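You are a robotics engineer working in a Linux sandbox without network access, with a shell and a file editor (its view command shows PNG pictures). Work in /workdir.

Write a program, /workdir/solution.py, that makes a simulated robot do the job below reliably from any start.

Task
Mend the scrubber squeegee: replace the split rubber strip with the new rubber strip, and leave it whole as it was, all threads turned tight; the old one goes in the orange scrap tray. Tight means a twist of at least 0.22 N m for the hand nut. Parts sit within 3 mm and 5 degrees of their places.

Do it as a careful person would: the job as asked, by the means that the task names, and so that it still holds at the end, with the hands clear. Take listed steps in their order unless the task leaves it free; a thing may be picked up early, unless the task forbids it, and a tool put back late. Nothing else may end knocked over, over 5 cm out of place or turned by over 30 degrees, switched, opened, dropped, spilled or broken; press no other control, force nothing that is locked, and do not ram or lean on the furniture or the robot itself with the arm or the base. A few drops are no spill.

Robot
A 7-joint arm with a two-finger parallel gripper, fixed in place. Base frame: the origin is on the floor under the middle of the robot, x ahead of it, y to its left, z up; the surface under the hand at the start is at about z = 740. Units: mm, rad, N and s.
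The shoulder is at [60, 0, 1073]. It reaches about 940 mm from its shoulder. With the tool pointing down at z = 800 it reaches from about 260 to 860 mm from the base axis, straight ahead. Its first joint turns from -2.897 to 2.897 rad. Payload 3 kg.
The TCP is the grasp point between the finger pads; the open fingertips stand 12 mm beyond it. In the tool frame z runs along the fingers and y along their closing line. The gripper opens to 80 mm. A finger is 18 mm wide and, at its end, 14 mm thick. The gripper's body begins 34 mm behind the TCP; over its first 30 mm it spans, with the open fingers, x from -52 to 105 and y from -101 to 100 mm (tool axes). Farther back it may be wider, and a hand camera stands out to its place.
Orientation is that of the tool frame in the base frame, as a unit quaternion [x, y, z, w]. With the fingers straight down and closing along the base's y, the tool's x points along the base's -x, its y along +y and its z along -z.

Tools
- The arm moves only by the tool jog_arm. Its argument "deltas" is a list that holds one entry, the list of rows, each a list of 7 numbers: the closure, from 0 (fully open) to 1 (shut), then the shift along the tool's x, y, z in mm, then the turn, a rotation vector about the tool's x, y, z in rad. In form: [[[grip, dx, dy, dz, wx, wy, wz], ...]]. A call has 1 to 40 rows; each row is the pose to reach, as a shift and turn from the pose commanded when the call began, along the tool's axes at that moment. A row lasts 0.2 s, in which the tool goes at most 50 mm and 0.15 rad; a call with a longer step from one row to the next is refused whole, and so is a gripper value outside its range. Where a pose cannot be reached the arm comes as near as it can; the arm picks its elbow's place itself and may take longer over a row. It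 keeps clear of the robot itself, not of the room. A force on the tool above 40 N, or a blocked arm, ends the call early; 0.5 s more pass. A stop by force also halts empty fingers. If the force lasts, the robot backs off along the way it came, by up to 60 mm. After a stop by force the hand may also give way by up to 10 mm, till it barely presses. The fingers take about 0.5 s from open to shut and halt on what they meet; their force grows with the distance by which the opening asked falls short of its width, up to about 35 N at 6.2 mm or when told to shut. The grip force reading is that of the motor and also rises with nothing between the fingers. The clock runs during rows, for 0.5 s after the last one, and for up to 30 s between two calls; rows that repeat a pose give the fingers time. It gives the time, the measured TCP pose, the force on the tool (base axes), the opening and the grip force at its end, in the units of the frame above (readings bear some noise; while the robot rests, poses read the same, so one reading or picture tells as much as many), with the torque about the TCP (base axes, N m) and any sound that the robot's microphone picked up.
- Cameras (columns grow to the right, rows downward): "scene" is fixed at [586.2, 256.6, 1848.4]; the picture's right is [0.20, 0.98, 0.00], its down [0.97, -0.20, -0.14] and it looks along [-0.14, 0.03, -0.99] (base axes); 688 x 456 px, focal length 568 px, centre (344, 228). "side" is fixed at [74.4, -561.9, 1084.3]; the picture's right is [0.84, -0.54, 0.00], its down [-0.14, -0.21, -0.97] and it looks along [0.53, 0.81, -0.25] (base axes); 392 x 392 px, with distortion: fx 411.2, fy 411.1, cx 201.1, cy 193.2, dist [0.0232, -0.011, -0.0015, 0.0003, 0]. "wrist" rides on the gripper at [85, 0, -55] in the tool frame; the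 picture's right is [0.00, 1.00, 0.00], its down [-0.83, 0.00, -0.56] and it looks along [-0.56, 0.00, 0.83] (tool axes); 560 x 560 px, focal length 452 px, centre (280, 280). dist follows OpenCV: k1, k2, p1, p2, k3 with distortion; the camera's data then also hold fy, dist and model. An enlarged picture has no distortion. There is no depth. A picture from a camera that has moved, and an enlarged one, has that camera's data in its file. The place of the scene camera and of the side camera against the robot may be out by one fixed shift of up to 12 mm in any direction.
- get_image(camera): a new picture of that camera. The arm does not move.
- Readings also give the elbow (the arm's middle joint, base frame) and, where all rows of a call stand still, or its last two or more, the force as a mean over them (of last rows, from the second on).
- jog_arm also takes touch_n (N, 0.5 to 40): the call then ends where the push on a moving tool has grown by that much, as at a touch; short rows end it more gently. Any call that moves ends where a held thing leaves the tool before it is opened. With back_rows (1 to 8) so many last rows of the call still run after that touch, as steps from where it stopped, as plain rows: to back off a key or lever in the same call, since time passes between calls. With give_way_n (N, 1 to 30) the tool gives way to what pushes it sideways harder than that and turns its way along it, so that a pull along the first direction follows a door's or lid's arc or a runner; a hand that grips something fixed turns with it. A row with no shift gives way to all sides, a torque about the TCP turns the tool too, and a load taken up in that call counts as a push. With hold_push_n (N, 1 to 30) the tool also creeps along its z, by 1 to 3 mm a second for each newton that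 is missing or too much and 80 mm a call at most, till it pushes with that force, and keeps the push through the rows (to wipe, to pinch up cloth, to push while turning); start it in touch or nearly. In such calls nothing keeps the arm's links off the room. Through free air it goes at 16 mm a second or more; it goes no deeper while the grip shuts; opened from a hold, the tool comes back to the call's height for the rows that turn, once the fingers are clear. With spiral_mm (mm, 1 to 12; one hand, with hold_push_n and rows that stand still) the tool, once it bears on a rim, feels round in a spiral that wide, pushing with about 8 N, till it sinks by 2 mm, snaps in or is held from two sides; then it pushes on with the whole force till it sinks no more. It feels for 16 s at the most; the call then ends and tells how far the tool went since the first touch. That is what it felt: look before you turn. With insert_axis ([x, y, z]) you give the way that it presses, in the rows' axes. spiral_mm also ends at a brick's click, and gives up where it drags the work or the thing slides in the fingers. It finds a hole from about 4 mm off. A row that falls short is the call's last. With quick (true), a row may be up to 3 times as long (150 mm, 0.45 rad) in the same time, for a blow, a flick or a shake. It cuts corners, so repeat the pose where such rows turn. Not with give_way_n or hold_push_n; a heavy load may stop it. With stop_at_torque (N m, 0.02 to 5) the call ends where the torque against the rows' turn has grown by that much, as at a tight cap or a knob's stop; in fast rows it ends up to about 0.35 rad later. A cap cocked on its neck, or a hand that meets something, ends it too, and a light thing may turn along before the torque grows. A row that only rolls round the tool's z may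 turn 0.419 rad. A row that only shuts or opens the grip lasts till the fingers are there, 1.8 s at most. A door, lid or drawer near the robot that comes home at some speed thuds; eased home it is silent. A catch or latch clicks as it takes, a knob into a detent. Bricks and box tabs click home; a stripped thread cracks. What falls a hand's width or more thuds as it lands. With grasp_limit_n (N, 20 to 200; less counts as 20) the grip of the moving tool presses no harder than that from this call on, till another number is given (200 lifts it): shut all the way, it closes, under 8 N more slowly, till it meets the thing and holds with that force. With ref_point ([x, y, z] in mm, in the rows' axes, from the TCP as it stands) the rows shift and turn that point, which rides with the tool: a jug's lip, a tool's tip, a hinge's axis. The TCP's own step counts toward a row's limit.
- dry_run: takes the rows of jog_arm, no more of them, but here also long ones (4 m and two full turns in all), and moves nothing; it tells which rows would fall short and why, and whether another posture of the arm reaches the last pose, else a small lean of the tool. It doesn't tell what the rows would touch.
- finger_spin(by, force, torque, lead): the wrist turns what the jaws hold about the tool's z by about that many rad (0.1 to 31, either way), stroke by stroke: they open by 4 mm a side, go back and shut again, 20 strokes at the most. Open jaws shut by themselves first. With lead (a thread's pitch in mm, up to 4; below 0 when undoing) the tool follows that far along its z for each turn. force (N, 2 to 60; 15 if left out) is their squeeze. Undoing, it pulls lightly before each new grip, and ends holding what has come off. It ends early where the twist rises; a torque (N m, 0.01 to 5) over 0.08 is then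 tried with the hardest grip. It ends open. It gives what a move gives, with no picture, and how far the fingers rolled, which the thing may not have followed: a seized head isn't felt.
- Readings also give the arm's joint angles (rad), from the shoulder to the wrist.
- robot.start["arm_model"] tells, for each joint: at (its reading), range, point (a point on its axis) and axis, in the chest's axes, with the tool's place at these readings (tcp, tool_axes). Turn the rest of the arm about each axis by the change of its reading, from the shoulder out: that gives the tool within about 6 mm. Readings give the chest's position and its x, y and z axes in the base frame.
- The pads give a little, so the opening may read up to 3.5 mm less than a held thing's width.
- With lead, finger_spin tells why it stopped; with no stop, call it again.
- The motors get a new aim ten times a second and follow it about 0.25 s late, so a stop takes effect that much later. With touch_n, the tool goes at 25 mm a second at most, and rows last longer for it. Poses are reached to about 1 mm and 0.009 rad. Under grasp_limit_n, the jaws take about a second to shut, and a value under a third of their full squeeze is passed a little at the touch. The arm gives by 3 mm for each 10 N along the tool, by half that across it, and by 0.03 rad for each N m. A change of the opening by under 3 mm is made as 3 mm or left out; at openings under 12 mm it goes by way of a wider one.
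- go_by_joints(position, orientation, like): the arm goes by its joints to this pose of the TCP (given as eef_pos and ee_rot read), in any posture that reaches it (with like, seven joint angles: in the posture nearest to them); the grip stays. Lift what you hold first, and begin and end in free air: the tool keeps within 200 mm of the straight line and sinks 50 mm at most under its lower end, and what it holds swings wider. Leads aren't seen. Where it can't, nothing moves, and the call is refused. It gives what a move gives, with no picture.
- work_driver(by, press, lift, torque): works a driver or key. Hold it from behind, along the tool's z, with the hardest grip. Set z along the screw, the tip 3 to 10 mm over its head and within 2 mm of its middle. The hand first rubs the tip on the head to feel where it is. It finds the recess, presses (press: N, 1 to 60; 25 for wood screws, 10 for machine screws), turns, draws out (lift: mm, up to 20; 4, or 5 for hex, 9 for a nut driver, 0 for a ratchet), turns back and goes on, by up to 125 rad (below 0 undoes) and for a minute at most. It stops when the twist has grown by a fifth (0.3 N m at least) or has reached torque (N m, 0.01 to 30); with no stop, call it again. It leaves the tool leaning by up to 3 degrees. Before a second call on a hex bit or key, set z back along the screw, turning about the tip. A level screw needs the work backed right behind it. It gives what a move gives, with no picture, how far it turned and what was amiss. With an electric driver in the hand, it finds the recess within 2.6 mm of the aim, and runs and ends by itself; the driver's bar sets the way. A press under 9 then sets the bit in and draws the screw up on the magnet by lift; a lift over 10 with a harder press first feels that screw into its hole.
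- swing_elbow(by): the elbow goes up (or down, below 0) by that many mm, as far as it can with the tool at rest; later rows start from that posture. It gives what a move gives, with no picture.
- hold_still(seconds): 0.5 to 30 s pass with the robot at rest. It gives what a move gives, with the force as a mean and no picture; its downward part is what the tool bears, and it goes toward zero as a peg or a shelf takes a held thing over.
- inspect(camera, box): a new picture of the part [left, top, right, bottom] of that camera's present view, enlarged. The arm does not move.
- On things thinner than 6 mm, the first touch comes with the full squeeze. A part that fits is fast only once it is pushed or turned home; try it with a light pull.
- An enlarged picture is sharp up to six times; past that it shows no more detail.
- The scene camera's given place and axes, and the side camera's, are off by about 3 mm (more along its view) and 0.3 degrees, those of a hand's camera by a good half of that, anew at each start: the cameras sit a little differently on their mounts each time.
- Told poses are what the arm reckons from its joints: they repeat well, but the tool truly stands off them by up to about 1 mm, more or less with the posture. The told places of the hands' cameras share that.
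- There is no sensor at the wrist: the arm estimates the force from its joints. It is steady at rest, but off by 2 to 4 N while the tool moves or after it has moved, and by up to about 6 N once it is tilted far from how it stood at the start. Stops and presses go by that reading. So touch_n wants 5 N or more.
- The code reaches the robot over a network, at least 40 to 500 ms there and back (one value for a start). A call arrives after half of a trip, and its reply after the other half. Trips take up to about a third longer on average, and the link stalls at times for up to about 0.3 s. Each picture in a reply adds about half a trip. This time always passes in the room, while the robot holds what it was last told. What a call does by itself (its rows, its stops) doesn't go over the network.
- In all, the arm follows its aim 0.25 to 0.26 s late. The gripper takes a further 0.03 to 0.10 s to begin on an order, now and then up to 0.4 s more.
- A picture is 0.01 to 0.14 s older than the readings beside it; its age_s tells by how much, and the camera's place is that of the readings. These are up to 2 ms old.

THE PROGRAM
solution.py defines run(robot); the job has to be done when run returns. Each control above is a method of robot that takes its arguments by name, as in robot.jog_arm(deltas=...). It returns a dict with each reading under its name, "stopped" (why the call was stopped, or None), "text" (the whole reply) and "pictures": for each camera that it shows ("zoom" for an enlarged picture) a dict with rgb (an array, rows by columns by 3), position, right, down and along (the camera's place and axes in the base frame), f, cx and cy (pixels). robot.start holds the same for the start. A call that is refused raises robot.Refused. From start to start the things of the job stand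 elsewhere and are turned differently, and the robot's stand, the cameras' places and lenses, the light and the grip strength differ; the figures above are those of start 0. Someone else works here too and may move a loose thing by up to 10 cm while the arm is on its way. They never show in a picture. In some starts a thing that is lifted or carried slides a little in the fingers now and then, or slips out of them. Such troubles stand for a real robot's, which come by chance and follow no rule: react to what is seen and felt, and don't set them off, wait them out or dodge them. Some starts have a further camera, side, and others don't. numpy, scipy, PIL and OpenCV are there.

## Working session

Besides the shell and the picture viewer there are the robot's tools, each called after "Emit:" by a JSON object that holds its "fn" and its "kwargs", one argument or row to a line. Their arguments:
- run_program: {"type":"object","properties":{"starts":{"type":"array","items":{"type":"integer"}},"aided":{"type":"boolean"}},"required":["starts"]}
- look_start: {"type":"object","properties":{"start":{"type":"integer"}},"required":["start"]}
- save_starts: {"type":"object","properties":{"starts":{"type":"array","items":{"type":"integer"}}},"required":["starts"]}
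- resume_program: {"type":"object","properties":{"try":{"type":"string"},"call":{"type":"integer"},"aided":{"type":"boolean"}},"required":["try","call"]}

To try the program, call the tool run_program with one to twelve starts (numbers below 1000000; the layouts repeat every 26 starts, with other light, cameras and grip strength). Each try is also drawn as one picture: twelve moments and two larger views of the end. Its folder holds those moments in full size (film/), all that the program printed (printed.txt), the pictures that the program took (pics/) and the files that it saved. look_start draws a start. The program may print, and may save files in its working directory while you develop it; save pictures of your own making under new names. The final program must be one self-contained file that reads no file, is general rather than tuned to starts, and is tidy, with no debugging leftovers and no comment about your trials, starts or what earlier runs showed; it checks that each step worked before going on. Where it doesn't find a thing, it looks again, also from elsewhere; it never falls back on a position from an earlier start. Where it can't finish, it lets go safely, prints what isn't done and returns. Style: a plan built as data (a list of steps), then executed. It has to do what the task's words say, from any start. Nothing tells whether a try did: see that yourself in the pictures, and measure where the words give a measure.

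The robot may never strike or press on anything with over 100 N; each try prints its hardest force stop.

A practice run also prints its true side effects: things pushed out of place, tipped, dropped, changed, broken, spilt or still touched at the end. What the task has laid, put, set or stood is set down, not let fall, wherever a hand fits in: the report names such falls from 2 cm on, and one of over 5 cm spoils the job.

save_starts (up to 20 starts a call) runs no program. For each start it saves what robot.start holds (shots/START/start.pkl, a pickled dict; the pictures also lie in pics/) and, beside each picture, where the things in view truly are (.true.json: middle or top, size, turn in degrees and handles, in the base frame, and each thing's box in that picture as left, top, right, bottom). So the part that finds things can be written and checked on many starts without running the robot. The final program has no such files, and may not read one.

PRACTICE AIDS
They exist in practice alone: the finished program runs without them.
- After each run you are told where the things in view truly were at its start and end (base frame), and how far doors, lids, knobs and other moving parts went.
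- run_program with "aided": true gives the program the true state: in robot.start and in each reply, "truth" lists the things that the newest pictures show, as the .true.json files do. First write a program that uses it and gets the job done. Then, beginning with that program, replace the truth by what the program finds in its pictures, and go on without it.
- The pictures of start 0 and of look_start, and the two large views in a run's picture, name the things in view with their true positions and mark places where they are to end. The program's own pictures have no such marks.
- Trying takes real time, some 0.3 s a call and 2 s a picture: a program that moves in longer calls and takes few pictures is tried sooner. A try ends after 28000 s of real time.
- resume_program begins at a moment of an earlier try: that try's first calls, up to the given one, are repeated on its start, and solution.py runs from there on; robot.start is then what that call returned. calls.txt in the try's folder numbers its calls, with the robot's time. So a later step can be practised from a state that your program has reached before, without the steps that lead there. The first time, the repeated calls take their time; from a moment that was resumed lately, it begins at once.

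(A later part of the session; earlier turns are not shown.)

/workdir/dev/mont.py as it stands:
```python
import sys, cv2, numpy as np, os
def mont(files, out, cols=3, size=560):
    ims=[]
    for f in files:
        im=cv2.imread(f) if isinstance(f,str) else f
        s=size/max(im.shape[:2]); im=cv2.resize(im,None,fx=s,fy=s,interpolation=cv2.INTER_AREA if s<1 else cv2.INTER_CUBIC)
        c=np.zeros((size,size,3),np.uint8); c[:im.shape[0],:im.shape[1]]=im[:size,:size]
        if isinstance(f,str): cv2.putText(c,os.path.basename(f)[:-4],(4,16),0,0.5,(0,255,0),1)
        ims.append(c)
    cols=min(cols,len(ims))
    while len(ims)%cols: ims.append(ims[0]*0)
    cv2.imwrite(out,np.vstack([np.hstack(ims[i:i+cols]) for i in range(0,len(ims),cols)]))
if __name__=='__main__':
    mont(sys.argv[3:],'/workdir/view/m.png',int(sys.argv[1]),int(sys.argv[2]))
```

```bash
cd /workdir; head -75 runs/006_start0/printed.txt | cut -c1-330; wc -l runs/006_start0/calls.txt; head -30 runs/006_start0/calls.txt | tr '\n' ';'; python3 dev/mont.py 3 460 $(ls runs/006_start0/pics/*wrist.png | tail -13 | head -6)
```

```text
>> jog_arm {} pics [] real 0.6
    clock: 183.2 | eef_pos: [521.9, 132.2, 858.4] | ee_rot: [0.847, 0.531, -0.006, 0.008] | contact_force: [0.2, -0.2, -0.3] | ft_torque: [-0.02, -0.04, -0.01] | grip_width: 33.2 | grasp_force: 34.3 | joint angles: [-0.805, 0.403, 1.026, 2.424, -0.663, 0.613, -3.508]
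>> get_image {'camera': 'wrist'} pics ['wrist'] real 0.5
      T hand nut [511.0, 333.0, 799.0] -87.0 0 [791.0, 808.0]
      T hand nut [522.0, 133.0, 850.0] -23.0 1 [842.0, 859.0]
>> jog_arm {} pics [] real 0.9
    clock: 186.0 | eef_pos: [522.6, 132.0, 878.9] | ee_rot: [0.678, 0.735, -0.004, 0.001] | contact_force: [-1.0, -0.3, -0.3] | ft_torque: [0.22, -0.2, -0.01] | grip_width: 33.2 | grasp_force: 33.3 | joint angles: [-1.189, 1.62, 1.616, 2.337, -1.576, 1.646, -3.644] | out of reach, approached as far as the arm can: row 6 (row 6: 
    EXTRA {'out of reach, approached as far as the arm can': 'row 6 (row 6: joint 7 at its end (1 is at the shoulder); short by 6.0 mm and 0.157 rad)'}
>> jog_arm {} pics [] real 0.4
    clock: 187.0 | eef_pos: [522.4, 132.8, 878.3] | ee_rot: [0.678, 0.735, -0.003, 0.002] | contact_force: [-1.4, -0.4, -0.2] | ft_torque: [0.15, -0.2, 0.0] | grip_width: 33.2 | grasp_force: 33.5 | joint angles: [-1.187, 1.62, 1.614, 2.339, -1.578, 1.642, -3.643] | out of reach, approached as far as the arm can: row 1 (row 1: jo
    EXTRA {'out of reach, approached as far as the arm can': 'row 1 (row 1: joint 7 at its end (1 is at the shoulder); short by 12.0 mm and 0.122 rad)'}
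>> jog_arm {} pics [] real 0.4
    clock: 188.0 | eef_pos: [522.4, 132.8, 878.3] | ee_rot: [0.678, 0.735, -0.003, 0.002] | contact_force: [-1.4, -0.4, -0.1] | ft_torque: [0.16, -0.18, 0.01] | grip_width: 33.2 | grasp_force: 33.7 | joint angles: [-1.187, 1.62, 1.614, 2.339, -1.578, 1.642, -3.643] | out of reach, approached as far as the arm can: row 1 (row 1: 
    EXTRA {'out of reach, approached as far as the arm can': 'row 1 (row 1: joint 7 at its end (1 is at the shoulder); short by 14.0 mm and 0.122 rad)'}
>> jog_arm {'touch_n': 6} pics [] real 0.5
    clock: 189.1 | eef_pos: [522.2, 133.1, 878.4] | ee_rot: [0.678, 0.735, -0.003, 0.002] | contact_force: [-1.8, -0.1, -0.2] | ft_torque: [0.05, -0.39, 0.0] | grip_width: 33.2 | grasp_force: 34.0 | joint angles: [-1.189, 1.574, 1.602, 2.339, -1.553, 1.602, -3.643] | out of reach, approached as far as the arm can: row 1 (row 1: 
    EXTRA {'out of reach, approached as far as the arm can': 'row 1 (row 1: joint 7 at its end (1 is at the shoulder); short by 3.0 mm and 0.035 rad)'}
>> jog_arm {'touch_n': 6} pics [] real 0.5
    clock: 190.1 | eef_pos: [522.2, 132.9, 878.4] | ee_rot: [0.679, 0.734, -0.002, 0.001] | contact_force: [-1.1, -0.9, 0.3] | ft_torque: [-0.12, -0.3, 0.05] | grip_width: 33.2 | grasp_force: 34.3 | joint angles: [-1.187, 1.639, 1.62, 2.339, -1.588, 1.66, -3.643] | out of reach, approached as far as the arm can: row 1 (row 1: jo
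    EXTRA {'out of reach, approached as far as the arm can': 'row 1 (row 1: joint 7 at its end (1 is at the shoulder); short by 3.0 mm and 0.035 rad)'}
>> jog_arm {'touch_n': 6} pics [] real 0.5
    clock: 191.2 | eef_pos: [521.3, 132.9, 877.7] | ee_rot: [0.678, 0.735, -0.003, 0.002] | contact_force: [-1.1, -1.4, 0.7] | ft_torque: [-0.02, -0.38, -0.05] | grip_width: 33.2 | grasp_force: 33.6 | joint angles: [-1.19, 1.571, 1.6, 2.34, -1.552, 1.599, -3.643] | out of reach, approached as far as the arm can: row 1 (row 1: jo
    EXTRA {'out of reach, approached as far as the arm can': 'row 1 (row 1: joint 7 at its end (1 is at the shoulder); short by 3.0 mm and 0.035 rad)'}
>> jog_arm {'touch_n': 6} pics [] real 0.6
    clock: 192.2 | eef_pos: [521.1, 132.7, 877.6] | ee_rot: [0.678, 0.735, -0.003, 0.002] | contact_force: [-0.2, -1.2, 0.3] | ft_torque: [-0.07, -0.2, -0.18] | grip_width: 33.2 | grasp_force: 33.8 | joint angles: [-1.189, 1.637, 1.618, 2.342, -1.588, 1.656, -3.643] | out of reach, approached as far as the arm can: row 1 (row 1:
    EXTRA {'out of reach, approached as far as the arm can': 'row 1 (row 1: joint 7 at its end (1 is at the shoulder); short by 3.0 mm and 0.035 rad)'}
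>> jog_arm {'touch_n': 6} pics [] real 0.5
    clock: 193.2 | eef_pos: [520.6, 132.6, 876.4] | ee_rot: [0.679, 0.734, -0.003, 0.002] | contact_force: [-0.5, -1.5, 1.2] | ft_torque: [0.03, -0.26, -0.04] | grip_width: 33.2 | grasp_force: 33.7 | joint angles: [-1.19, 1.637, 1.614, 2.344, -1.588, 1.655, -3.641] | out of reach, approached as far as the arm can: row 1 (row 1: 
    EXTRA {'out of reach, approached as far as the arm can': 'row 1 (row 1: joint 7 at its end (1 is at the shoulder); short by 4.0 mm and 0.035 rad)'}
>> jog_arm {'touch_n': 6} pics [] real 0.5
    clock: 194.3 | eef_pos: [520.6, 132.6, 876.5] | ee_rot: [0.678, 0.735, -0.003, 0.002] | contact_force: [-0.6, -1.4, 0.8] | ft_torque: [-0.01, -0.29, -0.07] | grip_width: 33.2 | grasp_force: 33.8 | joint angles: [-1.19, 1.635, 1.614, 2.344, -1.588, 1.655, -3.641] | out of reach, approached as far as the arm can: row 1 (row 1:
    EXTRA {'out of reach, approached as far as the arm can': 'row 1 (row 1: joint 7 at its end (1 is at the shoulder); short by 4.0 mm and 0.035 rad)'}
>> jog_arm {'touch_n': 6} pics [] real 0.5
    clock: 195.3 | eef_pos: [519.7, 132.1, 875.7] | ee_rot: [0.679, 0.734, -0.003, 0.002] | contact_force: [-0.1, -1.1, 0.8] | ft_torque: [0.06, -0.2, -0.03] | grip_width: 33.2 | grasp_force: 33.7 | joint angles: [-1.194, 1.637, 1.613, 2.347, -1.59, 1.653, -3.641] | out of reach, approached as far as the arm can: row 1 (row 1: j
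    EXTRA {'out of reach, approached as far as the arm can': 'row 1 (row 1: joint 7 at its end (1 is at the shoulder); short by 4.0 mm and 0.035 rad)'}
>> jog_arm {'touch_n': 6} pics [] real 0.5
    clock: 196.3 | eef_pos: [519.8, 132.3, 875.9] | ee_rot: [0.678, 0.735, -0.003, 0.002] | contact_force: [-0.1, -1.1, 0.6] | ft_torque: [0.08, -0.21, -0.02] | grip_width: 33.2 | grasp_force: 33.3 | joint angles: [-1.194, 1.635, 1.613, 2.347, -1.59, 1.653, -3.641] | out of reach, approached as far as the arm can: row 1 (row 1: 
    EXTRA {'out of reach, approached as far as the arm can': 'row 1 (row 1: joint 7 at its end (1 is at the shoulder); short by 4.0 mm and 0.035 rad)'}
>> jog_arm {'touch_n': 6} pics [] real 0.5
    clock: 197.4 | eef_pos: [519.8, 132.3, 875.9] | ee_rot: [0.678, 0.735, -0.003, 0.002] | contact_force: [-0.2, -1.1, 0.6] | ft_torque: [0.08, -0.2, -0.05] | grip_width: 33.2 | grasp_force: 33.8 | joint angles: [-1.194, 1.635, 1.613, 2.347, -1.59, 1.653, -3.641] | out of reach, approached as far as the arm can: row 1 (row 1: j
    EXTRA {'out of reach, approached as far as the arm can': 'row 1 (row 1: joint 7 at its end (1 is at the shoulder); short by 4.0 mm and 0.035 rad)'}
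>> jog_arm {'touch_n': 6} pics [] real 0.5
    clock: 198.4 | eef_pos: [519.6, 131.2, 874.9] | ee_rot: [0.678, 0.735, -0.003, 0.002] | contact_force: [-0.1, -1.2, 0.1] | ft_torque: [0.09, -0.14, -0.02] | grip_width: 33.2 | grasp_force: 34.0 | joint angles: [-1.197, 1.637, 1.611, 2.349, -1.592, 1.651, -3.643] | out of reach, approached as far as the arm can: row 1 (row 1:
    EXTRA {'out of reach, approached as far as the arm can': 'row 1 (row 1: joint 7 at its end (1 is at the shoulder); short by 4.0 mm and 0.035 rad)'}
>> jog_arm {'touch_n': 6} pics [] real 0.7
    clock: 199.5 | eef_pos: [518.6, 131.1, 874.6] | ee_rot: [0.676, 0.737, -0.002, 0.005] | contact_force: [0.2, -1.2, 0.3] | ft_torque: [0.11, -0.16, 0.03] | grip_width: 33.2 | grasp_force: 33.4 | joint angles: [-1.199, 1.634, 1.609, 2.354, -1.597, 1.648, -3.644] | out of reach, approached as far as the arm can: row 1 (row 1: j
    EXTRA {'out of reach, approached as far as the arm can': 'row 1 (row 1: joint 7 at its end (1 is at the shoulder); short by 4.0 mm and 0.035 rad)'}
>> jog_arm {'touch_n': 6} pics [] real 0.5
    clock: 200.5 | eef_pos: [518.5, 131.3, 874.5] | ee_rot: [0.676, 0.737, -0.002, 0.005] | contact_force: [-0.5, -1.1, 0.2] | ft_torque: [0.17, -0.17, 0.1] | grip_width: 33.2 | grasp_force: 34.2 | joint angles: [-1.201, 1.548, 1.587, 2.354, -1.55, 1.573, -3.644] | out of reach, approached as far as the arm can: row 1 (row 1: jo
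    EXTRA {'out of reach, approached as far as the arm can': 'row 1 (row 1: joint 7 at its end (1 is at the shoulder); short by 3.0 mm and 0.035 rad)'}
>> jog_arm {'touch_n': 6} pics [] real 0.5
    clock: 201.6 | eef_pos: [517.9, 131.6, 873.7] | ee_rot: [0.676, 0.737, -0.002, 0.005] | contact_force: [-1.5, -0.5, 0.5] | ft_torque: [0.12, -0.26, 0.07] | grip_width: 33.2 | grasp_force: 33.9 | joint angles: [-1.201, 1.618, 1.602, 2.358, -1.59, 1.632, -3.643] | out of reach, approached as far as the arm can: row 1 (row 1: j
    EXTRA {'out of reach, approached as far as the arm can': 'row 1 (row 1: joint 7 at its end (1 is at the shoulder); short by 4.0 mm and 0.035 rad)'}
>> jog_arm {'touch_n': 6} pics [] real 0.6
    clock: 202.6 | eef_pos: [517.8, 131.5, 873.6] | ee_rot: [0.676, 0.737, -0.002, 0.005] | contact_force: [-1.0, -0.6, 0.3] | ft_torque: [0.13, -0.22, 0.06] | grip_width: 33.2 | grasp_force: 34.0 | joint angles: [-1.201, 1.618, 1.602, 2.358, -1.59, 1.632, -3.643] | out of reach, approached as far as the arm can: row 1 (row 1: j
    EXTRA {'out of reach, approached as far as the arm can': 'row 1 (row 1: joint 7 at its end (1 is at the shoulder); short by 4.0 mm and 0.035 rad)'}
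>> jog_arm {'touch_n': 6} pics [] real 0.5
    clock: 203.6 | eef_pos: [517.8, 131.5, 873.6] | ee_rot: [0.676, 0.737, -0.002, 0.005] | contact_force: [-1.0, -0.5, 0.4] | ft_torque: [0.14, -0.23, 0.07] | grip_width: 33.2 | grasp_force: 34.3 | joint angles: [-1.201, 1.618, 1.602, 2.358, -1.59, 1.632, -3.643] | out of reach, approached as far as the arm can: row 1 (row 1: j
    EXTRA {'out of reach, approached as far as the arm can': 'row 1 (row 1: joint 7 at its end (1 is at the shoulder); short by 4.0 mm and 0.035 rad)'}
>> jog_arm {'touch_n': 6} pics [] real 0.5
    clock: 204.7 | eef_pos: [517.6, 130.6, 872.6] | ee_rot: [0.676, 0.737, -0.002, 0.005] | contact_force: [-1.1, -0.6, 0.5] | ft_torque: [0.13, -0.27, 0.07] | grip_width: 33.2 | grasp_force: 33.6 | joint angles: [-1.204, 1.618, 1.599, 2.36, -1.592, 1.63, -3.644] | out of reach, approached as far as the arm can: row 1 (row 1: jo
    EXTRA {'out of reach, approached as far as the arm can': 'row 1 (row 1: joint 7 at its end (1 is at the shoulder); short by 4.0 mm and 0.035 rad)'}
>> jog_arm {'touch_n': 6} pics [] real 0.5
    clock: 205.7 | eef_pos: [516.5, 130.7, 872.4] | ee_rot: [0.676, 0.737, -0.002, 0.005] | contact_force: [-0.4, -0.3, 0.3] | ft_torque: [0.06, -0.2, 0.11] | grip_width: 33.2 | grasp_force: 33.7 | joint angles: [-1.206, 1.618, 1.599, 2.361, -1.592, 1.63, -3.643] | out of reach, approached as far as the arm can: row 1 (row 1: jo
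    EXTRA {'out of reach, approached as far as the arm can': 'row 1 (row 1: joint 7 at its end (1 is at the shoulder); short by 4.0 mm and 0.035 rad)'}
>> jog_arm {'touch_n': 6} pics [] real 0.5
    clock: 206.8 | eef_pos: [516.6, 130.7, 872.4] | ee_rot: [0.676, 0.737, -0.002, 0.005] | contact_force: [-0.3, -0.3, 0.4] | ft_torque: [0.07, -0.2, 0.1] | grip_width: 33.2 | grasp_force: 33.6 | joint angles: [-1.206, 1.618, 1.599, 2.361, -1.592, 1.63, -3.643] | out of reach, approached as far as the arm can: row 1 (row 1: joi
    EXTRA {'out of reach, approached as far as the arm can': 'row 1 (row 1: joint 7 at its end (1 is at the shoulder); short by 4.0 mm and 0.035 rad)'}
>> jog_arm {'touch_n': 6} pics [] real 0.5
    clock: 207.8 | eef_pos: [516.6, 130.7, 872.5] | ee_rot: [0.676, 0.737, -0.002, 0.005] | contact_force: [-0.3, -0.4, 0.4] | ft_torque: [0.08, -0.22, 0.13] | grip_width: 33.2 | grasp_force: 34.3 | joint angles: [-1.206, 1.618, 1.599, 2.361, -1.592, 1.63, -3.643] | out of reach, approached as far as the arm can: row 1 (row 1: j
    EXTRA {'out of reach, approached as far as the arm can': 'row 1 (row 1: joint 7 at its end (1 is at the shoulder); short by 4.0 mm and 0.035 rad)'}
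>> jog_arm {'touch_n': 6} pics [] real 0.5
    clock: 208.9 | eef_pos: [516.5, 130.7, 871.4] | ee_rot: [0.676, 0.737, -0.002, 0.005] | contact_force: [-0.6, 0.0, 0.8] | ft_torque: [0.0, -0.26, 0.13] | grip_width: 33.2 | grasp_force: 33.6 | joint angles: [-1.206, 1.618, 1.597, 2.361, -1.593, 1.628, -3.643] | out of reach, approached as far as the arm can: row 1 (row 1: jo
    EXTRA {'out of reach, approached as far as the arm can': 'row 1 (row 1: joint 7 at its end (1 is at the shoulder); short by 4.0 mm and 0.035 rad)'}
>> jog_arm {'touch_n': 6} pics [] real 0.5
169 runs/006_start0/calls.txt
1 2.3 s jog_arm;2 3.7 s jog_arm;3 4.8 s jog_arm;4 5.1 s get_image;5 72.2 s finger_spin;6 72.5 s get_image;7 135.1 s finger_spin;8 135.4 s get_image;9 181.6 s finger_spin;10 183.2 s jog_arm;11 183.5 s get_image;12 186.0 s jog_arm;13 187.0 s jog_arm;14 188.0 s jog_arm;15 189.1 s jog_arm;16 190.1 s jog_arm;17 191.2 s jog_arm;18 192.2 s jog_arm;19 193.2 s jog_arm;20 194.3 s jog_arm;21 195.3 s jog_arm;22 196.3 s jog_arm;23 197.4 s jog_arm;24 198.4 s jog_arm;25 199.5 s jog_arm;26 200.5 s jog_arm;27 201.6 s jog_arm;28 202.6 s jog_arm;29 203.6 s jog_arm;30 204.7 s jog_arm;
```

View /workdir/view/m.png

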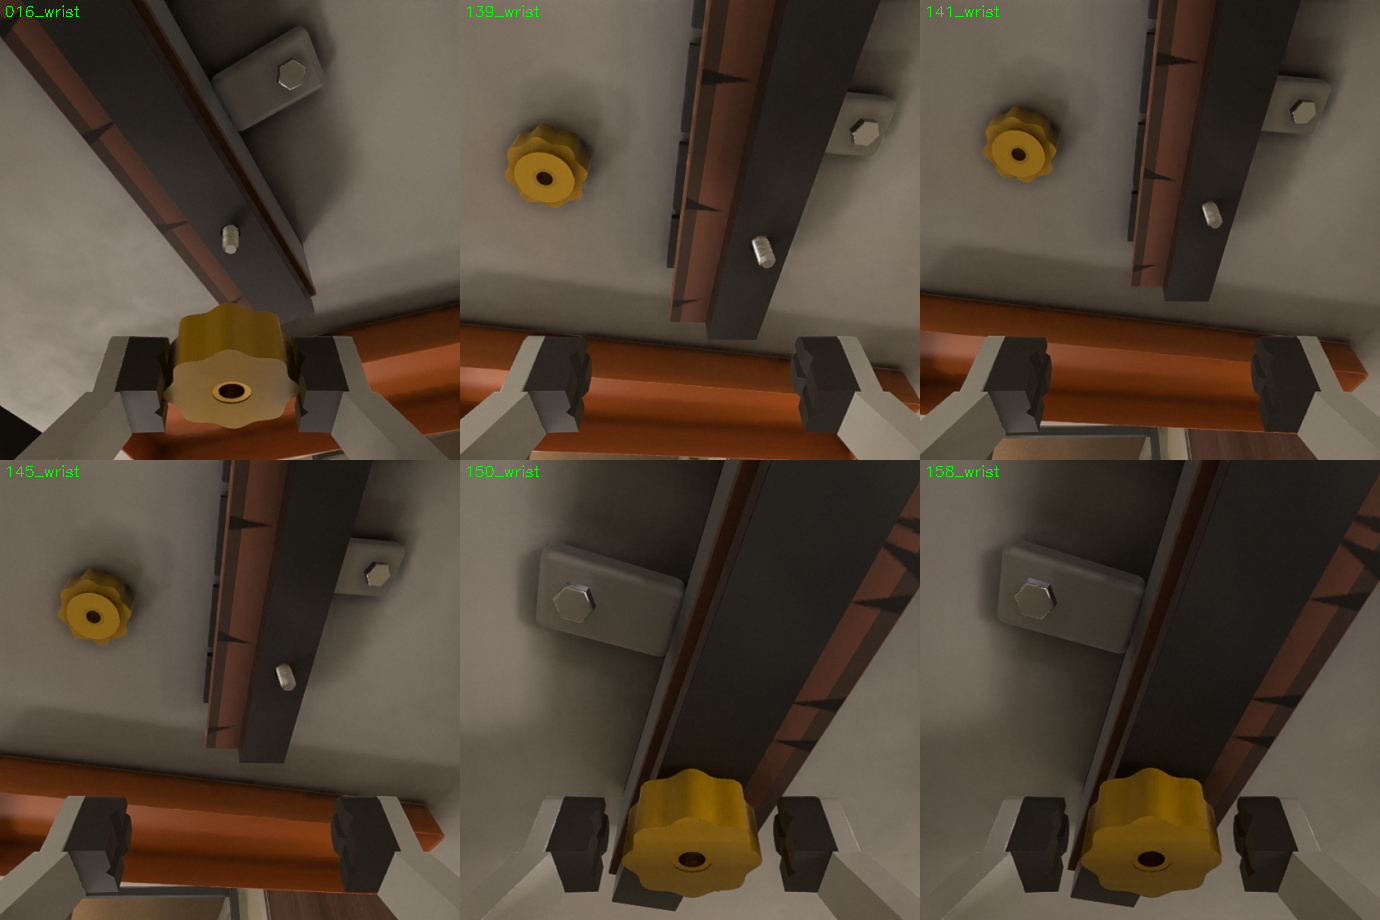

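```bash
cd /workdir; python3 - <<'EOF'
import pickle,numpy as np
from scipy.spatial.transform import Rotation as Rot
np.set_printoptions(precision=4,suppress=True)
for i in range(0,26,4):
    s=pickle.load(open(f'shots/{i}/start.pkl','rb'))
    R=Rot.from_quat(s['ee_rot']).as_matrix(); w=s['pictures']['wrist']
    print(i,R.T@(w['position']-s['eef_pos']),R.T@w['right'],R.T@w['along'], s['pictures']['scene']['f'], w.get('dist'))
EOF
cat > dev/base1.py <<'EOF'
import numpy as np, cv2, pickle, time
from scipy.spatial.transform import Rotation as Rot
np.set_printoptions(precision=2, suppress=True, linewidth=200)
Z = np.array([0, 0, 1.0])
SHOULDER = np.array([60.0, 0, 1073])
def down(psi, tilt=0.0):
    c, s = np.cos(psi), np.sin(psi)
    return np.array([[c, s, 0], [s, -c, 0], [0, 0, -1.0]]) @ Rot.from_rotvec([0, tilt, 0]).as_matrix()
def wrap(a): return (a + np.pi) % (2 * np.pi) - np.pi
def mid(p): return np.arctan2(p[1], p[0] - 60) + 1.25 * np.pi
def unwrap(psi, p): return mid(p) + wrap(psi - mid(p))
def axes(yaw): return np.array([np.cos(yaw), np.sin(yaw), 0]), np.array([-np.sin(yaw), np.cos(yaw), 0])

class Arm:
    def __init__(self, robot):
        self.robot = robot; self.r = robot.start; self.grip = 0.0; self.quiet = False; self.log = []
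    @property
    def p(self): return np.array(self.r['eef_pos'], float)
    @property
    def R(self): return Rot.from_quat(self.r['ee_rot']).as_matrix()
    @property
    def psi(self): return unwrap(np.arctan2(self.R[0, 1], -self.R[1, 1]), self.p)
    @property
    def tilt(self): return np.arctan2(self.R[2, 0], -self.R[2, 2])
    def call(self, name, **kw):
        r = getattr(self.robot, name)(**kw)
        if 'eef_pos' in r:
            self.r = r
            extra = {k: v for k, v in r.items() if k not in ('text','clock','eef_pos','ee_rot','contact_force','ft_torque','grip_width','grasp_force','joint angles','elbow',"joints allow a turn about the tool's z of",'chest position','chest axes','truth','pictures') and v is not None}
            if not self.quiet or extra:
                print('%.0f' % r['clock'], name, {k: v for k, v in kw.items() if k != 'deltas'} or '', self.p, 'psi %.2f tilt %.2f roll %.2f' % (np.degrees(self.psi), np.degrees(self.tilt), np.degrees(self.R[2,1])), 'F', r['contact_force'], 'T', r['ft_torque'], 'w', r['grip_width'], r['grasp_force'], 'q37', r['joint angles'][2], r['joint angles'][6], extra or '')
        return r
    def jog(self, rows, **kw):
        return self.call('jog_arm', deltas=[[list(map(float, r)) for r in rows]], **kw)
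    def move(self, p, psi=None, tilt=0.0, step=40, rstep=0.12, grip=None, **kw):
        if grip is not None: self.grip = grip
        p = np.array(p, float); p0, R0, psi0, t0 = self.p, self.R, self.psi, self.tilt
        psi = psi0 if psi is None else unwrap(psi, p)
        n = int(min(40, max(1, np.ceil(np.linalg.norm(p - p0) / step), np.ceil(np.hypot(psi - psi0, tilt - t0) / rstep))))
        rows = []
        for k in np.arange(1, n + 1) / n:
            rows.append([self.grip, *(R0.T @ (p - p0) * k), *Rot.from_matrix(R0.T @ down(psi0 + k * (psi - psi0), t0 + k * (tilt - t0))).as_rotvec()])
        r = self.jog(rows, **kw)
        if any(k.startswith('out of reach') for k in r): raise RuntimeError('reach')
        return r
    def width(self, w, n=1, **kw):
        self.grip = 1 - w / 80
        return self.jog([[self.grip, 0, 0, 0, 0, 0, 0]] * n, **kw)
    def pic(self, name, *names, camera='wrist', box=None):
        r = self.call('get_image', camera=camera) if box is None else self.call('inspect', camera=camera, box=box)
        if names: tell(r, *names)
        p = list(r['pictures'].values())[0]
        pickle.dump(dict(pic=p, p=self.p, R=self.R, truth=r.get('truth'), w=self.r['grip_width']), open(name + '.pkl', 'wb'))
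        cv2.imwrite('my_' + name + '.png', p['rgb'][:, :, ::-1])
        return r

def thing(r, name): return [t for t in r['truth'] if t['name'] == name]
def tell(r, *names):
    for t in r['truth']:
        if any(n in t['name'] for n in names): print('      T', t['name'], t.get('centre', t.get('top')), t['yaw'], t.get('tilt'), t.get('foot_top_z'))
EOF
cat > dev/exp4.py <<'EOF'
def run(robot):
    a = Arm(robot)
    c = np.array([519., 233, 850]); yaw = np.radians(-86)
    a.move(c, yaw)
    print('repeat closed loop')
    for k in range(5): a.move(c, yaw)
    print('small steps x')
    for k in range(6): a.jog([[0, 0.3, 0, 0, 0, 0, 0]])
    for k in range(6): a.jog([[0, -0.3, 0, 0, 0, 0, 0]])
    print('small steps y')
    for k in range(5): a.jog([[0, 0, 0.3, 0, 0, 0, 0]])
    print('small steps rz')
    for k in range(5): a.jog([[0, 0, 0, 0, 0, 0, 0.003]])
    print('down up')
    for k in range(3):
        a.jog([[0, 0, 0, 5 * j, 0, 0, 0] for j in range(1, 5)])
        a.jog([[0, 0, 0, -5 * j, 0, 0, 0] for j in range(1, 5)])
    print('still')
    a.jog([[0, 0, 0, 0, 0, 0, 0]] * 5)
    a.call('hold_still', seconds=1)
    print('slow down')
    for k in range(6): a.jog([[0, 0, 0, 1.5, 0, 0, 0], [0, 0, 0, 3, 0, 0, 0]])
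EOF
cat dev/base1.py dev/exp4.py > solution.py
```

```text
0 [ 84.7991   0.4586 -55.5009] [ 0.0003  1.     -0.001 ] [-0.5625  0.001   0.8268] 568.4 None
4 [ 84.6788   0.3795 -55.0409] [0.0007 1.     0.0009] [-0.5624 -0.0003  0.8269] 480.2 None
8 [ 84.9009  -0.3198 -55.2009] [-0.001   1.      0.0019] [-0.5617 -0.0022  0.8274] 626.4 None
12 [ 85.4  -0.6 -55.3] [0.0001 1.     0.0007] [-0.5628 -0.0006  0.8266] 626.4 None
16 [ 84.6104  -0.2    -55.1309] [-0.0006  1.     -0.0017] [-0.5638  0.0011  0.8259] 626.4 None
20 [ 84.8986  -0.7698 -55.3   ] [ 0.0007  1.     -0.0006] [-0.5612  0.0009  0.8276] 518.4 None
24 [ 84.6001  -0.0794 -55.1001] [-0.0008  1.     -0.0003] [-0.5624 -0.0002  0.8269] 595.8 None
```

Emit:
{"fn": "run_program", "kwargs": {
  "starts": [0],
  "aided": true
}}

```text
start 0: the program ran to its end; ended at 53 s after 42 calls; force stops 0; side effects: none; picture: runs/007_start0/film.png
truly, at the start (base frame, mm): scrubber squeegee middle [533.0, 234.0, 771.0], turned -86.0 degrees; new rubber strip middle [486.0, 626.0, 756.0], turned -177.0 degrees; clamp bar middle [519.0, 233.0, 786.0], turned -86.0 degrees; hand nut middle [512.0, 332.0, 799.0], turned -86.0 degrees; hand nut middle [526.0, 133.0, 799.0], turned -86.0 degrees; split rubber strip middle [511.0, 232.0, 778.0], turned -86.0 degrees; orange scrap tray top [524.0, -58.0, 744.0], turned -96.0 degrees
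truly, at the end (base frame, mm): scrubber squeegee middle [533.0, 234.0, 771.0], turned -86.0 degrees; new rubber strip middle [486.0, 626.0, 756.0], turned -177.0 degrees; clamp bar middle [519.0, 233.0, 786.0], turned -86.0 degrees; hand nut middle [512.0, 332.0, 799.0], turned -86.0 degrees; hand nut middle [526.0, 133.0, 799.0], turned -86.0 degrees; split rubber strip middle [511.0, 232.0, 778.0], turned -86.0 degrees; orange scrap tray top [524.0, -58.0, 744.0], turned -96.0 degrees; squeegee leaflet middle [763.0, 353.0, 873.0], turned -94.0 degrees; scrap tray middle [524.0, -58.0, 755.0], turned -96.0 degrees; strip rest middle [486.0, 626.0, 747.0], turned -177.0 degrees
0.23 F [-0.4, -1.7, 0.7] T [0.08, -0.18, 0.07] w 80.0 0.1 q37 -0.127 -1.234 
30 jog_arm  [517.9 233.  850.4] psi 273.32 tilt -0.41 roll 0.23 F [-0.3, -1.9, 0.3] T [0.13, -0.17, 0.11] w 80.0 0.1 q37 -0.129 -1.225 
31 jog_arm  [517.8 233.  850.4] psi 273.32 tilt -0.41 roll 0.23 F [-0.3, -1.9, 0.4] T [0.1, -0.15, 0.14] w 80.0 0.0 q37 -0.129 -1.227 
32 jog_arm  [517.8 233.  850.4] psi 273.32 tilt -0.41 roll 0.23 F [-0.3, -1.9, 0.3] T [0.12, -0.15, 0.14] w 80.0 0.0 q37 -0.129 -1.227 
down up
33 jog_arm  [517.4 232.7 830.4] psi 273.32 tilt -0.49 roll 0.15 F [0.6, -0.4, 0.8] T [0.19, -0.09, 0.05] w 80.0 0.0 q37 -0.155 -1.257 
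35 jog_arm  [517.9 232.3 850.2] psi 273.32 tilt -0.41 roll 0.23 F [0.7, -1.4, -0.6] T [0.04, 0.09, 0.09] w 80.0 0.0 q37 -0.166 -1.243 
37 jog_arm  [517.8 232.7 830.1] psi 273.32 tilt -0.41 roll 0.23 F [-0.2, -1.5, 1.7] T [0.22, -0.09, 0.01] w 80.0 0.1 q37 -0.15 -1.255 
38 jog_arm  [517.6 232.7 850.3] psi 273.32 tilt -0.41 roll 0.23 F [-0.7, -0.4, 0.0] T [0.04, -0.23, -0.17] w 80.0 0.1 q37 -0.159 -1.239 
40 jog_arm  [517.9 232.8 830.5] psi 273.32 tilt -0.41 roll 0.23 F [-0.3, -0.9, 0.7] T [0.1, -0.05, 0.04] w 80.0 0.0 q37 -0.145 -1.251 
42 jog_arm  [517.6 232.9 850.3] psi 273.32 tilt -0.41 roll 0.23 F [0.0, -0.9, 0.1] T [0.27, -0.07, -0.09] w 80.0 0.1 q37 -0.152 -1.237 
still
44 jog_arm  [517.7 232.8 850.2] psi 273.32 tilt -0.41 roll 0.23 F [0.1, -1.0, -0.1] T [0.25, -0.07, -0.09] w 80.0 0.0 q37 -0.152 -1.237 {'mean force': [-0.02, -0.95, -0.04]}
45 hold_still {'seconds': 1} [517.7 232.8 850.2] psi 273.32 tilt -0.41 roll 0.23 F [0.0, -1.0, -0.1] T [0.26, -0.07, -0.11] w 80.0 0.1 q37 -0.152 -1.237 {'mean force': [-0.01, -0.94, -0.04]}
slow down
46 jog_arm  [517.7 232.9 847.9] psi 273.32 tilt -0.41 roll 0.23 F [0.1, -1.6, 0.3] T [0.3, -0.23, -0.01] w 80.0 0.1 q37 -0.15 -1.237 
48 jog_arm  [517.9 232.5 844.1] psi 273.32 tilt -0.41 roll 0.23 F [-0.2, -0.6, 0.7] T [0.12, -0.22, 0.01] w 80.0 0.0 q37 -0.148 -1.241 
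49 jog_arm  [517.8 233.  841.3] psi 273.32 tilt -0.41 roll 0.23 F [-0.2, -0.6, 0.5] T [0.03, -0.23, 0.03] w 80.0 0.0 q37 -0.147 -1.241 
50 jog_arm  [517.5 232.7 838.8] psi 273.32 tilt -0.41 roll 0.23 F [-0.9, -1.1, 0.4] T [0.1, -0.25, -0.09] w 80.0 0.0 q37 -0.145 -1.243 
52 jog_arm  [517.6 232.6 835.1] psi 273.32 tilt -0.41 roll 0.23 F [-0.9, -0.8, 0.4] T [0.23, -0.28, -0.11] w 80.0 0.1 q37 -0.141 -1.244 
53 jog_arm  [517.6 232.8 832.7] psi 273.32 tilt -0.41 roll 0.23 F [-0.6, -0.5, 1.1] T [0.0, -0.15, -0.06] w 80.0 0.0 q37 -0.14 -1.246
```

```bash
cd /workdir; cat $(ls -d runs/* | tail -1)/printed.txt | cut -c1-150
```

```text
4 jog_arm  [518.3 232.4 849.7] psi 273.97 tilt 0.16 roll 0.01 F [-0.8, -0.8, 0.9] T [0.02, -0.11, -0.09] w 80.0 0.2 q37 -0.138 -1.223 
repeat closed loop
4 jog_arm  [519.6 233.3 850. ] psi 273.81 tilt -0.31 roll -0.33 F [-0.7, -0.9, 0.6] T [0.0, -0.1, -0.13] w 80.0 0.1 q37 -0.134 -1.23 
6 jog_arm  [519.3 233.  849.9] psi 274.30 tilt 0.07 roll 0.41 F [-1.2, -0.9, 0.4] T [0.1, -0.14, -0.1] w 80.0 0.1 q37 -0.134 -1.234 
7 jog_arm  [518.6 233.1 850.9] psi 273.65 tilt 0.17 roll -0.16 F [-1.7, -1.5, 0.7] T [0.17, -0.15, -0.08] w 80.0 0.1 q37 -0.14 -1.215 
8 jog_arm  [518.9 233.  849.3] psi 274.30 tilt 0.25 roll -0.07 F [-1.1, -1.1, 0.3] T [0.15, -0.19, -0.05] w 80.0 0.0 q37 -0.136 -1.225 
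9 jog_arm  [518.8 233.  850.6] psi 273.81 tilt -0.41 roll 0.23 F [-1.2, -0.9, 0.8] T [0.08, -0.2, 0.06] w 80.0 0.1 q37 -0.129 -1.237 
small steps x
10 jog_arm  [518.9 233.  850.6] psi 273.81 tilt -0.41 roll 0.23 F [-1.2, -0.8, 0.6] T [0.06, -0.21, 0.09] w 80.0 0.0 q37 -0.129 -1.237 
11 jog_arm  [518.9 233.  850.6] psi 273.81 tilt -0.41 roll 0.23 F [-1.2, -0.9, 0.6] T [0.07, -0.21, 0.08] w 80.0 0.1 q37 -0.129 -1.237 
12 jog_arm  [518.7 232.1 850.5] psi 273.81 tilt -0.41 roll 0.23 F [-1.1, -0.8, 0.6] T [0.06, -0.19, 0.13] w 80.0 0.0 q37 -0.129 -1.237 
13 jog_arm  [518.7 232.1 850.5] psi 273.81 tilt -0.41 roll 0.23 F [-1.2, -0.8, 0.7] T [0.07, -0.18, 0.13] w 80.0 0.0 q37 -0.129 -1.237 
14 jog_arm  [519.6 231.7 850.5] psi 273.81 tilt -0.41 roll 0.23 F [-1.4, -1.3, 0.5] T [0.07, -0.12, 0.07] w 80.0 0.1 q37 -0.129 -1.239 
15 jog_arm  [519.5 230.8 850.4] psi 273.81 tilt -0.41 roll 0.23 F [-0.9, -1.2, 0.7] T [-0.02, 0.0, 0.12] w 80.0 0.1 q37 -0.129 -1.241 
16 jog_arm  [519.5 230.8 850.4] psi 273.81 tilt -0.41 roll 0.23 F [-0.9, -1.1, 0.8] T [-0.04, 0.0, 0.13] w 80.0 0.1 q37 -0.129 -1.241 
17 jog_arm  [519.6 232.  850.3] psi 273.81 tilt -0.41 roll 0.23 F [-0.6, -1.7, 0.7] T [0.11, -0.05, 0.1] w 80.0 0.0 q37 -0.129 -1.239 
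18 jog_arm  [519.7 231.9 850.3] psi 273.81 tilt -0.41 roll 0.23 F [-0.7, -1.7, 0.7] T [0.11, -0.05, 0.11] w 80.0 0.1 q37 -0.129 -1.239 
19 jog_arm  [519.7 231.9 850.3] psi 273.81 tilt -0.41 roll 0.23 F [-0.7, -1.7, 0.7] T [0.09, -0.07, 0.1] w 80.0 0.2 q37 -0.129 -1.239 
20 jog_arm  [518.6 233.1 850.5] psi 273.81 tilt -0.41 roll 0.23 F [-0.9, -1.6, 1.1] T [0.12, -0.17, 0.12] w 80.0 0.0 q37 -0.129 -1.236 
21 jog_arm  [518.7 233.1 850.5] psi 273.81 tilt -0.41 roll 0.23 F [-0.8, -1.7, 1.0] T [0.12, -0.16, 0.13] w 80.0 0.1 q37 -0.129 -1.236 
small steps y
22 jog_arm  [518.7 233.1 850.5] psi 273.81 tilt -0.41 roll 0.23 F [-0.8, -1.8, 0.9] T [0.11, -0.16, 0.12] w 80.0 0.2 q37 -0.129 -1.236 
23 jog_arm  [518.7 233.1 850.5] psi 273.81 tilt -0.41 roll 0.23 F [-1.0, -1.6, 0.9] T [0.12, -0.16, 0.11] w 80.0 0.0 q37 -0.129 -1.236 
24 jog_arm  [518.7 233.1 850.5] psi 273.81 tilt -0.41 roll 0.23 F [-0.9, -1.6, 0.9] T [0.12, -0.17, 0.13] w 80.0 0.2 q37 -0.129 -1.236 
25 jog_arm  [517.9 233.  850.4] psi 273.81 tilt -0.41 roll 0.23 F [-0.3, -1.7, 0.7] T [0.08, -0.17, 0.09] w 80.0 0.0 q37 -0.127 -1.234 
26 jog_arm  [517.9 233.  850.4] psi 273.81 tilt -0.41 roll 0.23 F [-0.4, -1.8, 0.7] T [0.08, -0.16, 0.06] w 80.0 0.1 q37 -0.127 -1.234 
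small steps rz
28 jog_arm  [517.9 233.  850.4] psi 273.81 tilt -0.41 roll 0.23 F [-0.4, -1.8, 0.8] T [0.08, -0.17, 0.06] w 80.0 0.0 q37 -0.127 -1.234 
29 jog_arm  [517.9 233.  850.4] psi 273.81 tilt -0.41 roll 0.23 F [-0.4, -1.7, 0.7] T [0.08, -0.18, 0.07] w 80.0 0.1 q37 -0.127 -1.234 
30 jog_arm  [517.9 233.  850.4] psi 273.32 tilt -0.41 roll 0.23 F [-0.3, -1.9, 0.3] T [0.13, -0.17, 0.11] w 80.0 0.1 q37 -0.129 -1.225 
31 jog_arm  [517.8 233.  850.4] psi 273.32 tilt -0.41 roll 0.23 F [-0.3, -1.9, 0.4] T [0.1, -0.15, 0.14] w 80.0 0.0 q37 -0.129 -1.227 
32 jog_arm  [517.8 233.  850.4] psi 273.32 tilt -0.41 roll 0.23 F [-0.3, -1.9, 0.3] T [0.12, -0.15, 0.14] w 80.0 0.0 q37 -0.129 -1.227 
down up
33 jog_arm  [517.4 232.7 830.4] psi 273.32 tilt -0.49 roll 0.15 F [0.6, -0.4, 0.8] T [0.19, -0.09, 0.05] w 80.0 0.0 q37 -0.155 -1.257 
35 jog_arm  [517.9 232.3 850.2] psi 273.32 tilt -0.41 roll 0.23 F [0.7, -1.4, -0.6] T [0.04, 0.09, 0.09] w 80.0 0.0 q37 -0.166 -1.243 
37 jog_arm  [517.8 232.7 830.1] psi 273.32 tilt -0.41 roll 0.23 F [-0.2, -1.5, 1.7] T [0.22, -0.09, 0.01] w 80.0 0.1 q37 -0.15 -1.255 
38 jog_arm  [517.6 232.7 850.3] psi 273.32 tilt -0.41 roll 0.23 F [-0.7, -0.4, 0.0] T [0.04, -0.23, -0.17] w 80.0 0.1 q37 -0.159 -1.239 
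40 jog_arm  [517.9 232.8 830.5] psi 273.32 tilt -0.41 roll 0.23 F [-0.3, -0.9, 0.7] T [0.1, -0.05, 0.04] w 80.0 0.0 q37 -0.145 -1.251 
42 jog_arm  [517.6 232.9 850.3] psi 273.32 tilt -0.41 roll 0.23 F [0.0, -0.9, 0.1] T [0.27, -0.07, -0.09] w 80.0 0.1 q37 -0.152 -1.237 
still
44 jog_arm  [517.7 232.8 850.2] psi 273.32 tilt -0.41 roll 0.23 F [0.1, -1.0, -0.1] T [0.25, -0.07, -0.09] w 80.0 0.0 q37 -0.152 -1.237 {'mean force':
45 hold_still {'seconds': 1} [517.7 232.8 850.2] psi 273.32 tilt -0.41 roll 0.23 F [0.0, -1.0, -0.1] T [0.26, -0.07, -0.11] w 80.0 0.1 q37 -0.152 -1.2
slow down
46 jog_arm  [517.7 232.9 847.9] psi 273.32 tilt -0.41 roll 0.23 F [0.1, -1.6, 0.3] T [0.3, -0.23, -0.01] w 80.0 0.1 q37 -0.15 -1.237 
48 jog_arm  [517.9 232.5 844.1] psi 273.32 tilt -0.41 roll 0.23 F [-0.2, -0.6, 0.7] T [0.12, -0.22, 0.01] w 80.0 0.0 q37 -0.148 -1.241 
49 jog_arm  [517.8 233.  841.3] psi 273.32 tilt -0.41 roll 0.23 F [-0.2, -0.6, 0.5] T [0.03, -0.23, 0.03] w 80.0 0.0 q37 -0.147 -1.241 
50 jog_arm  [517.5 232.7 838.8] psi 273.32 tilt -0.41 roll 0.23 F [-0.9, -1.1, 0.4] T [0.1, -0.25, -0.09] w 80.0 0.0 q37 -0.145 -1.243 
52 jog_arm  [517.6 232.6 835.1] psi 273.32 tilt -0.41 roll 0.23 F [-0.9, -0.8, 0.4] T [0.23, -0.28, -0.11] w 80.0 0.1 q37 -0.141 -1.244 
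53 jog_arm  [517.6 232.8 832.7] psi 273.32 tilt -0.41 roll 0.23 F [-0.6, -0.5, 1.1] T [0.0, -0.15, -0.06] w 80.0 0.0 q37 -0.14 -1.246 
```

```bash
cd /workdir; cat > dev/exp5.py <<'EOF'
def run(robot):
    a = Arm(robot); a.quiet = True
    cp, cR = a.p, down(np.pi)
    rng = np.random.default_rng(0)
    out = []
    def go(p, R, tag):
        nonlocal cp, cR
        d = cR.T @ (p - cp); w = Rot.from_matrix(cR.T @ R).as_rotvec()
        n = int(max(1, np.ceil(np.linalg.norm(d) / 30), np.ceil(np.linalg.norm(w) / 0.12)))
        a.jog([[0, *(d * k / n), *(w * k / n)] for k in range(1, n + 1)])
        cp, cR = p, R
        out.append(dict(tag=tag, cp=cp, cR=cR, p=a.p, R=a.R, q=a.r['joint angles']))
    c = np.array([450., 250, 900]); yaw = np.radians(-120)
    go(c, down(yaw), 'big')
    for k in range(30): go(c + rng.uniform(-2, 2, 3), down(yaw), 'pos')
    for k in range(30): go(c, down(yaw + rng.uniform(-.03, .03)), 'yaw')
    for k in range(30): go(c + rng.uniform(-20, 20, 3), down(yaw + rng.uniform(-.5, .5)), 'all')
    pickle.dump(out, open('out.pkl', 'wb'))
EOF
cat dev/base1.py dev/exp5.py > solution.py
```

```text
(no output)
```

Emit:
{"fn": "run_program", "kwargs": {
  "starts": [0]
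}}

```text
start 0: the program ran to its end; ended at 108 s after 91 calls; force stops 0; side effects: none; picture: runs/008_start0/film.png
truly, at the start (base frame, mm): scrubber squeegee middle [533.0, 234.0, 771.0], turned -86.0 degrees; new rubber strip middle [486.0, 626.0, 756.0], turned -177.0 degrees; clamp bar middle [519.0, 233.0, 786.0], turned -86.0 degrees; hand nut middle [512.0, 332.0, 799.0], turned -86.0 degrees; hand nut middle [526.0, 133.0, 799.0], turned -86.0 degrees; split rubber strip middle [511.0, 232.0, 778.0], turned -86.0 degrees; orange scrap tray top [524.0, -58.0, 744.0], turned -96.0 degrees
truly, at the end (base frame, mm): scrubber squeegee middle [533.0, 234.0, 771.0], turned -86.0 degrees; new rubber strip middle [486.0, 626.0, 756.0], turned -177.0 degrees; clamp bar middle [519.0, 233.0, 786.0], turned -86.0 degrees; hand nut middle [512.0, 332.0, 799.0], turned -86.0 degrees; hand nut middle [526.0, 133.0, 799.0], turned -86.0 degrees; split rubber strip middle [511.0, 232.0, 778.0], turned -86.0 degrees; orange scrap tray top [524.0, -58.0, 744.0], turned -96.0 degrees; squeegee leaflet middle [763.0, 353.0, 873.0], turned -94.0 degrees; scrap tray middle [524.0, -58.0, 755.0], turned -96.0 degrees; strip rest middle [486.0, 626.0, 747.0], turned -177.0 degrees
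```

```bash
cd /workdir; d=$(ls -d runs/* | tail -1); ls $d; python3 - <<EOF
import pickle,numpy as np,glob
from scipy.spatial.transform import Rotation as Rot
np.set_printoptions(precision=2,suppress=True,linewidth=200)
o=pickle.load(open(glob.glob('$d/**/out.pkl',recursive=True)[0],'rb'))
for tag in ('pos','yaw','all'):
    e=np.array([x['p']-x['cp'] for x in o if x['tag']==tag]); w=np.degrees([Rot.from_matrix(x['R']@x['cR'].T).as_rotvec() for x in o if x['tag']==tag])
    print(tag,'pos mean',e.mean(0),'sd',e.std(0),'range',e.min(0),e.max(0)); print('   rot mean',w.mean(0),'sd',w.std(0),w.min(0),w.max(0))
P=np.array([x['p'] for x in o if x['tag']=='pos'])
for i in range(3): print(np.sort(P[:,i]))
Y=sorted([(round(np.degrees(np.arctan2(x['cR'][1,0],x['cR'][0,0])),2),round(np.degrees(np.arctan2(x['R'][1,0],x['R'][0,0])),2)) for x in o if x['tag']=='yaw']); print(np.array(Y).T)
P=np.array([x['p'] for x in o if x['tag']=='all']); print(np.sort(P%1,axis=0).T)
EOF
```

```text
calls.txt
film
film.png
out.pkl
pics
printed.txt
solution.py
pos pos mean [ 0.11 -0.3   0.16] sd [0.3  0.26 0.25] range [-0.47 -0.74 -0.51] [0.7  0.21 0.58]
   rot mean [-0.27 -0.05 -0.22] sd [0.03 0.06 0.06] [-0.36 -0.17 -0.25] [-0.26 -0.02 -0.1 ]
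yaw pos mean [-0.29 -0.28  0.44] sd [0.1  0.05 0.14] range [-0.6 -0.4  0.2] [-0.2 -0.2  0.7]
   rot mean [-0.3  -0.17  0.09] sd [0.   0.   0.16] [-0.3  -0.18 -0.22] [-0.3  -0.17  0.39]
all pos mean [ 0.11 -0.25  0.41] sd [0.27 0.35 0.36] range [-0.43 -0.99 -0.34] [0.66 0.39 1.  ]
   rot mean [-0.14  0.02  0.13] sd [0.09 0.13 0.16] [-0.36 -0.32 -0.22] [0.08 0.21 0.43]
[447.6 448.6 448.6 448.8 448.8 448.9 449.  449.4 449.4 449.5 449.6 449.8 449.8 450.  450.  450.1 450.3 450.3 450.8 450.8 450.9 450.9 451.  451.4 451.4 451.5 451.7 451.8 451.9 452.2]
[247.7 248.4 248.5 248.5 248.7 248.8 248.8 248.8 249.  249.  249.1 249.5 249.7 250.  250.1 250.1 250.1 250.1 250.2 250.2 250.4 250.6 250.8 251.1 251.1 251.2 251.2 251.2 251.3 251.5]
[897.6 898.  898.2 898.4 898.4 898.5 898.6 899.6 899.6 899.6 899.8 899.9 900.  900.3 900.4 900.4 900.6 900.9 901.  901.1 901.1 901.1 901.3 901.5 901.6 901.9 901.9 902.1 902.1 902.2]
[[-121.67 -121.66 -121.62 -121.58 -121.49 -121.49 -121.21 -120.92 -120.8  -120.2  -120.07 -119.96 -119.87 -119.61 -119.25 -119.2  -119.11 -118.96 -118.89 -118.83 -118.75 -118.66 -118.54 -118.53
  -118.52 -118.52 -118.43 -118.39 -118.38 -118.35]
 [-121.59 -121.69 -121.69 -121.43 -121.18 -121.18 -120.92 -120.92 -120.82 -119.9  -120.   -119.74 -119.9  -119.74 -118.92 -119.08 -119.33 -118.92 -118.51 -118.66 -118.56 -118.51 -118.41 -118.41
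  -118.51 -118.41 -118.56 -118.41 -118.41 -118.56]]
[[0.  0.  0.  0.1 0.1 0.1 0.2 0.3 0.4 0.4 0.4 0.4 0.5 0.5 0.5 0.5 0.6 0.6 0.6 0.6 0.6 0.7 0.7 0.8 0.8 0.8 0.8 0.9 0.9 0.9]
 [0.  0.  0.1 0.1 0.1 0.2 0.3 0.3 0.3 0.3 0.3 0.3 0.4 0.4 0.5 0.5 0.6 0.6 0.7 0.7 0.7 0.7 0.8 0.8 0.9 0.9 0.9 0.9 0.9 0.9]
 [0.  0.  0.1 0.1 0.1 0.2 0.2 0.3 0.3 0.3 0.4 0.4 0.4 0.5 0.5 0.5 0.6 0.6 0.6 0.6 0.6 0.6 0.7 0.8 0.8 0.8 0.8 0.8 0.9 0.9]]
```

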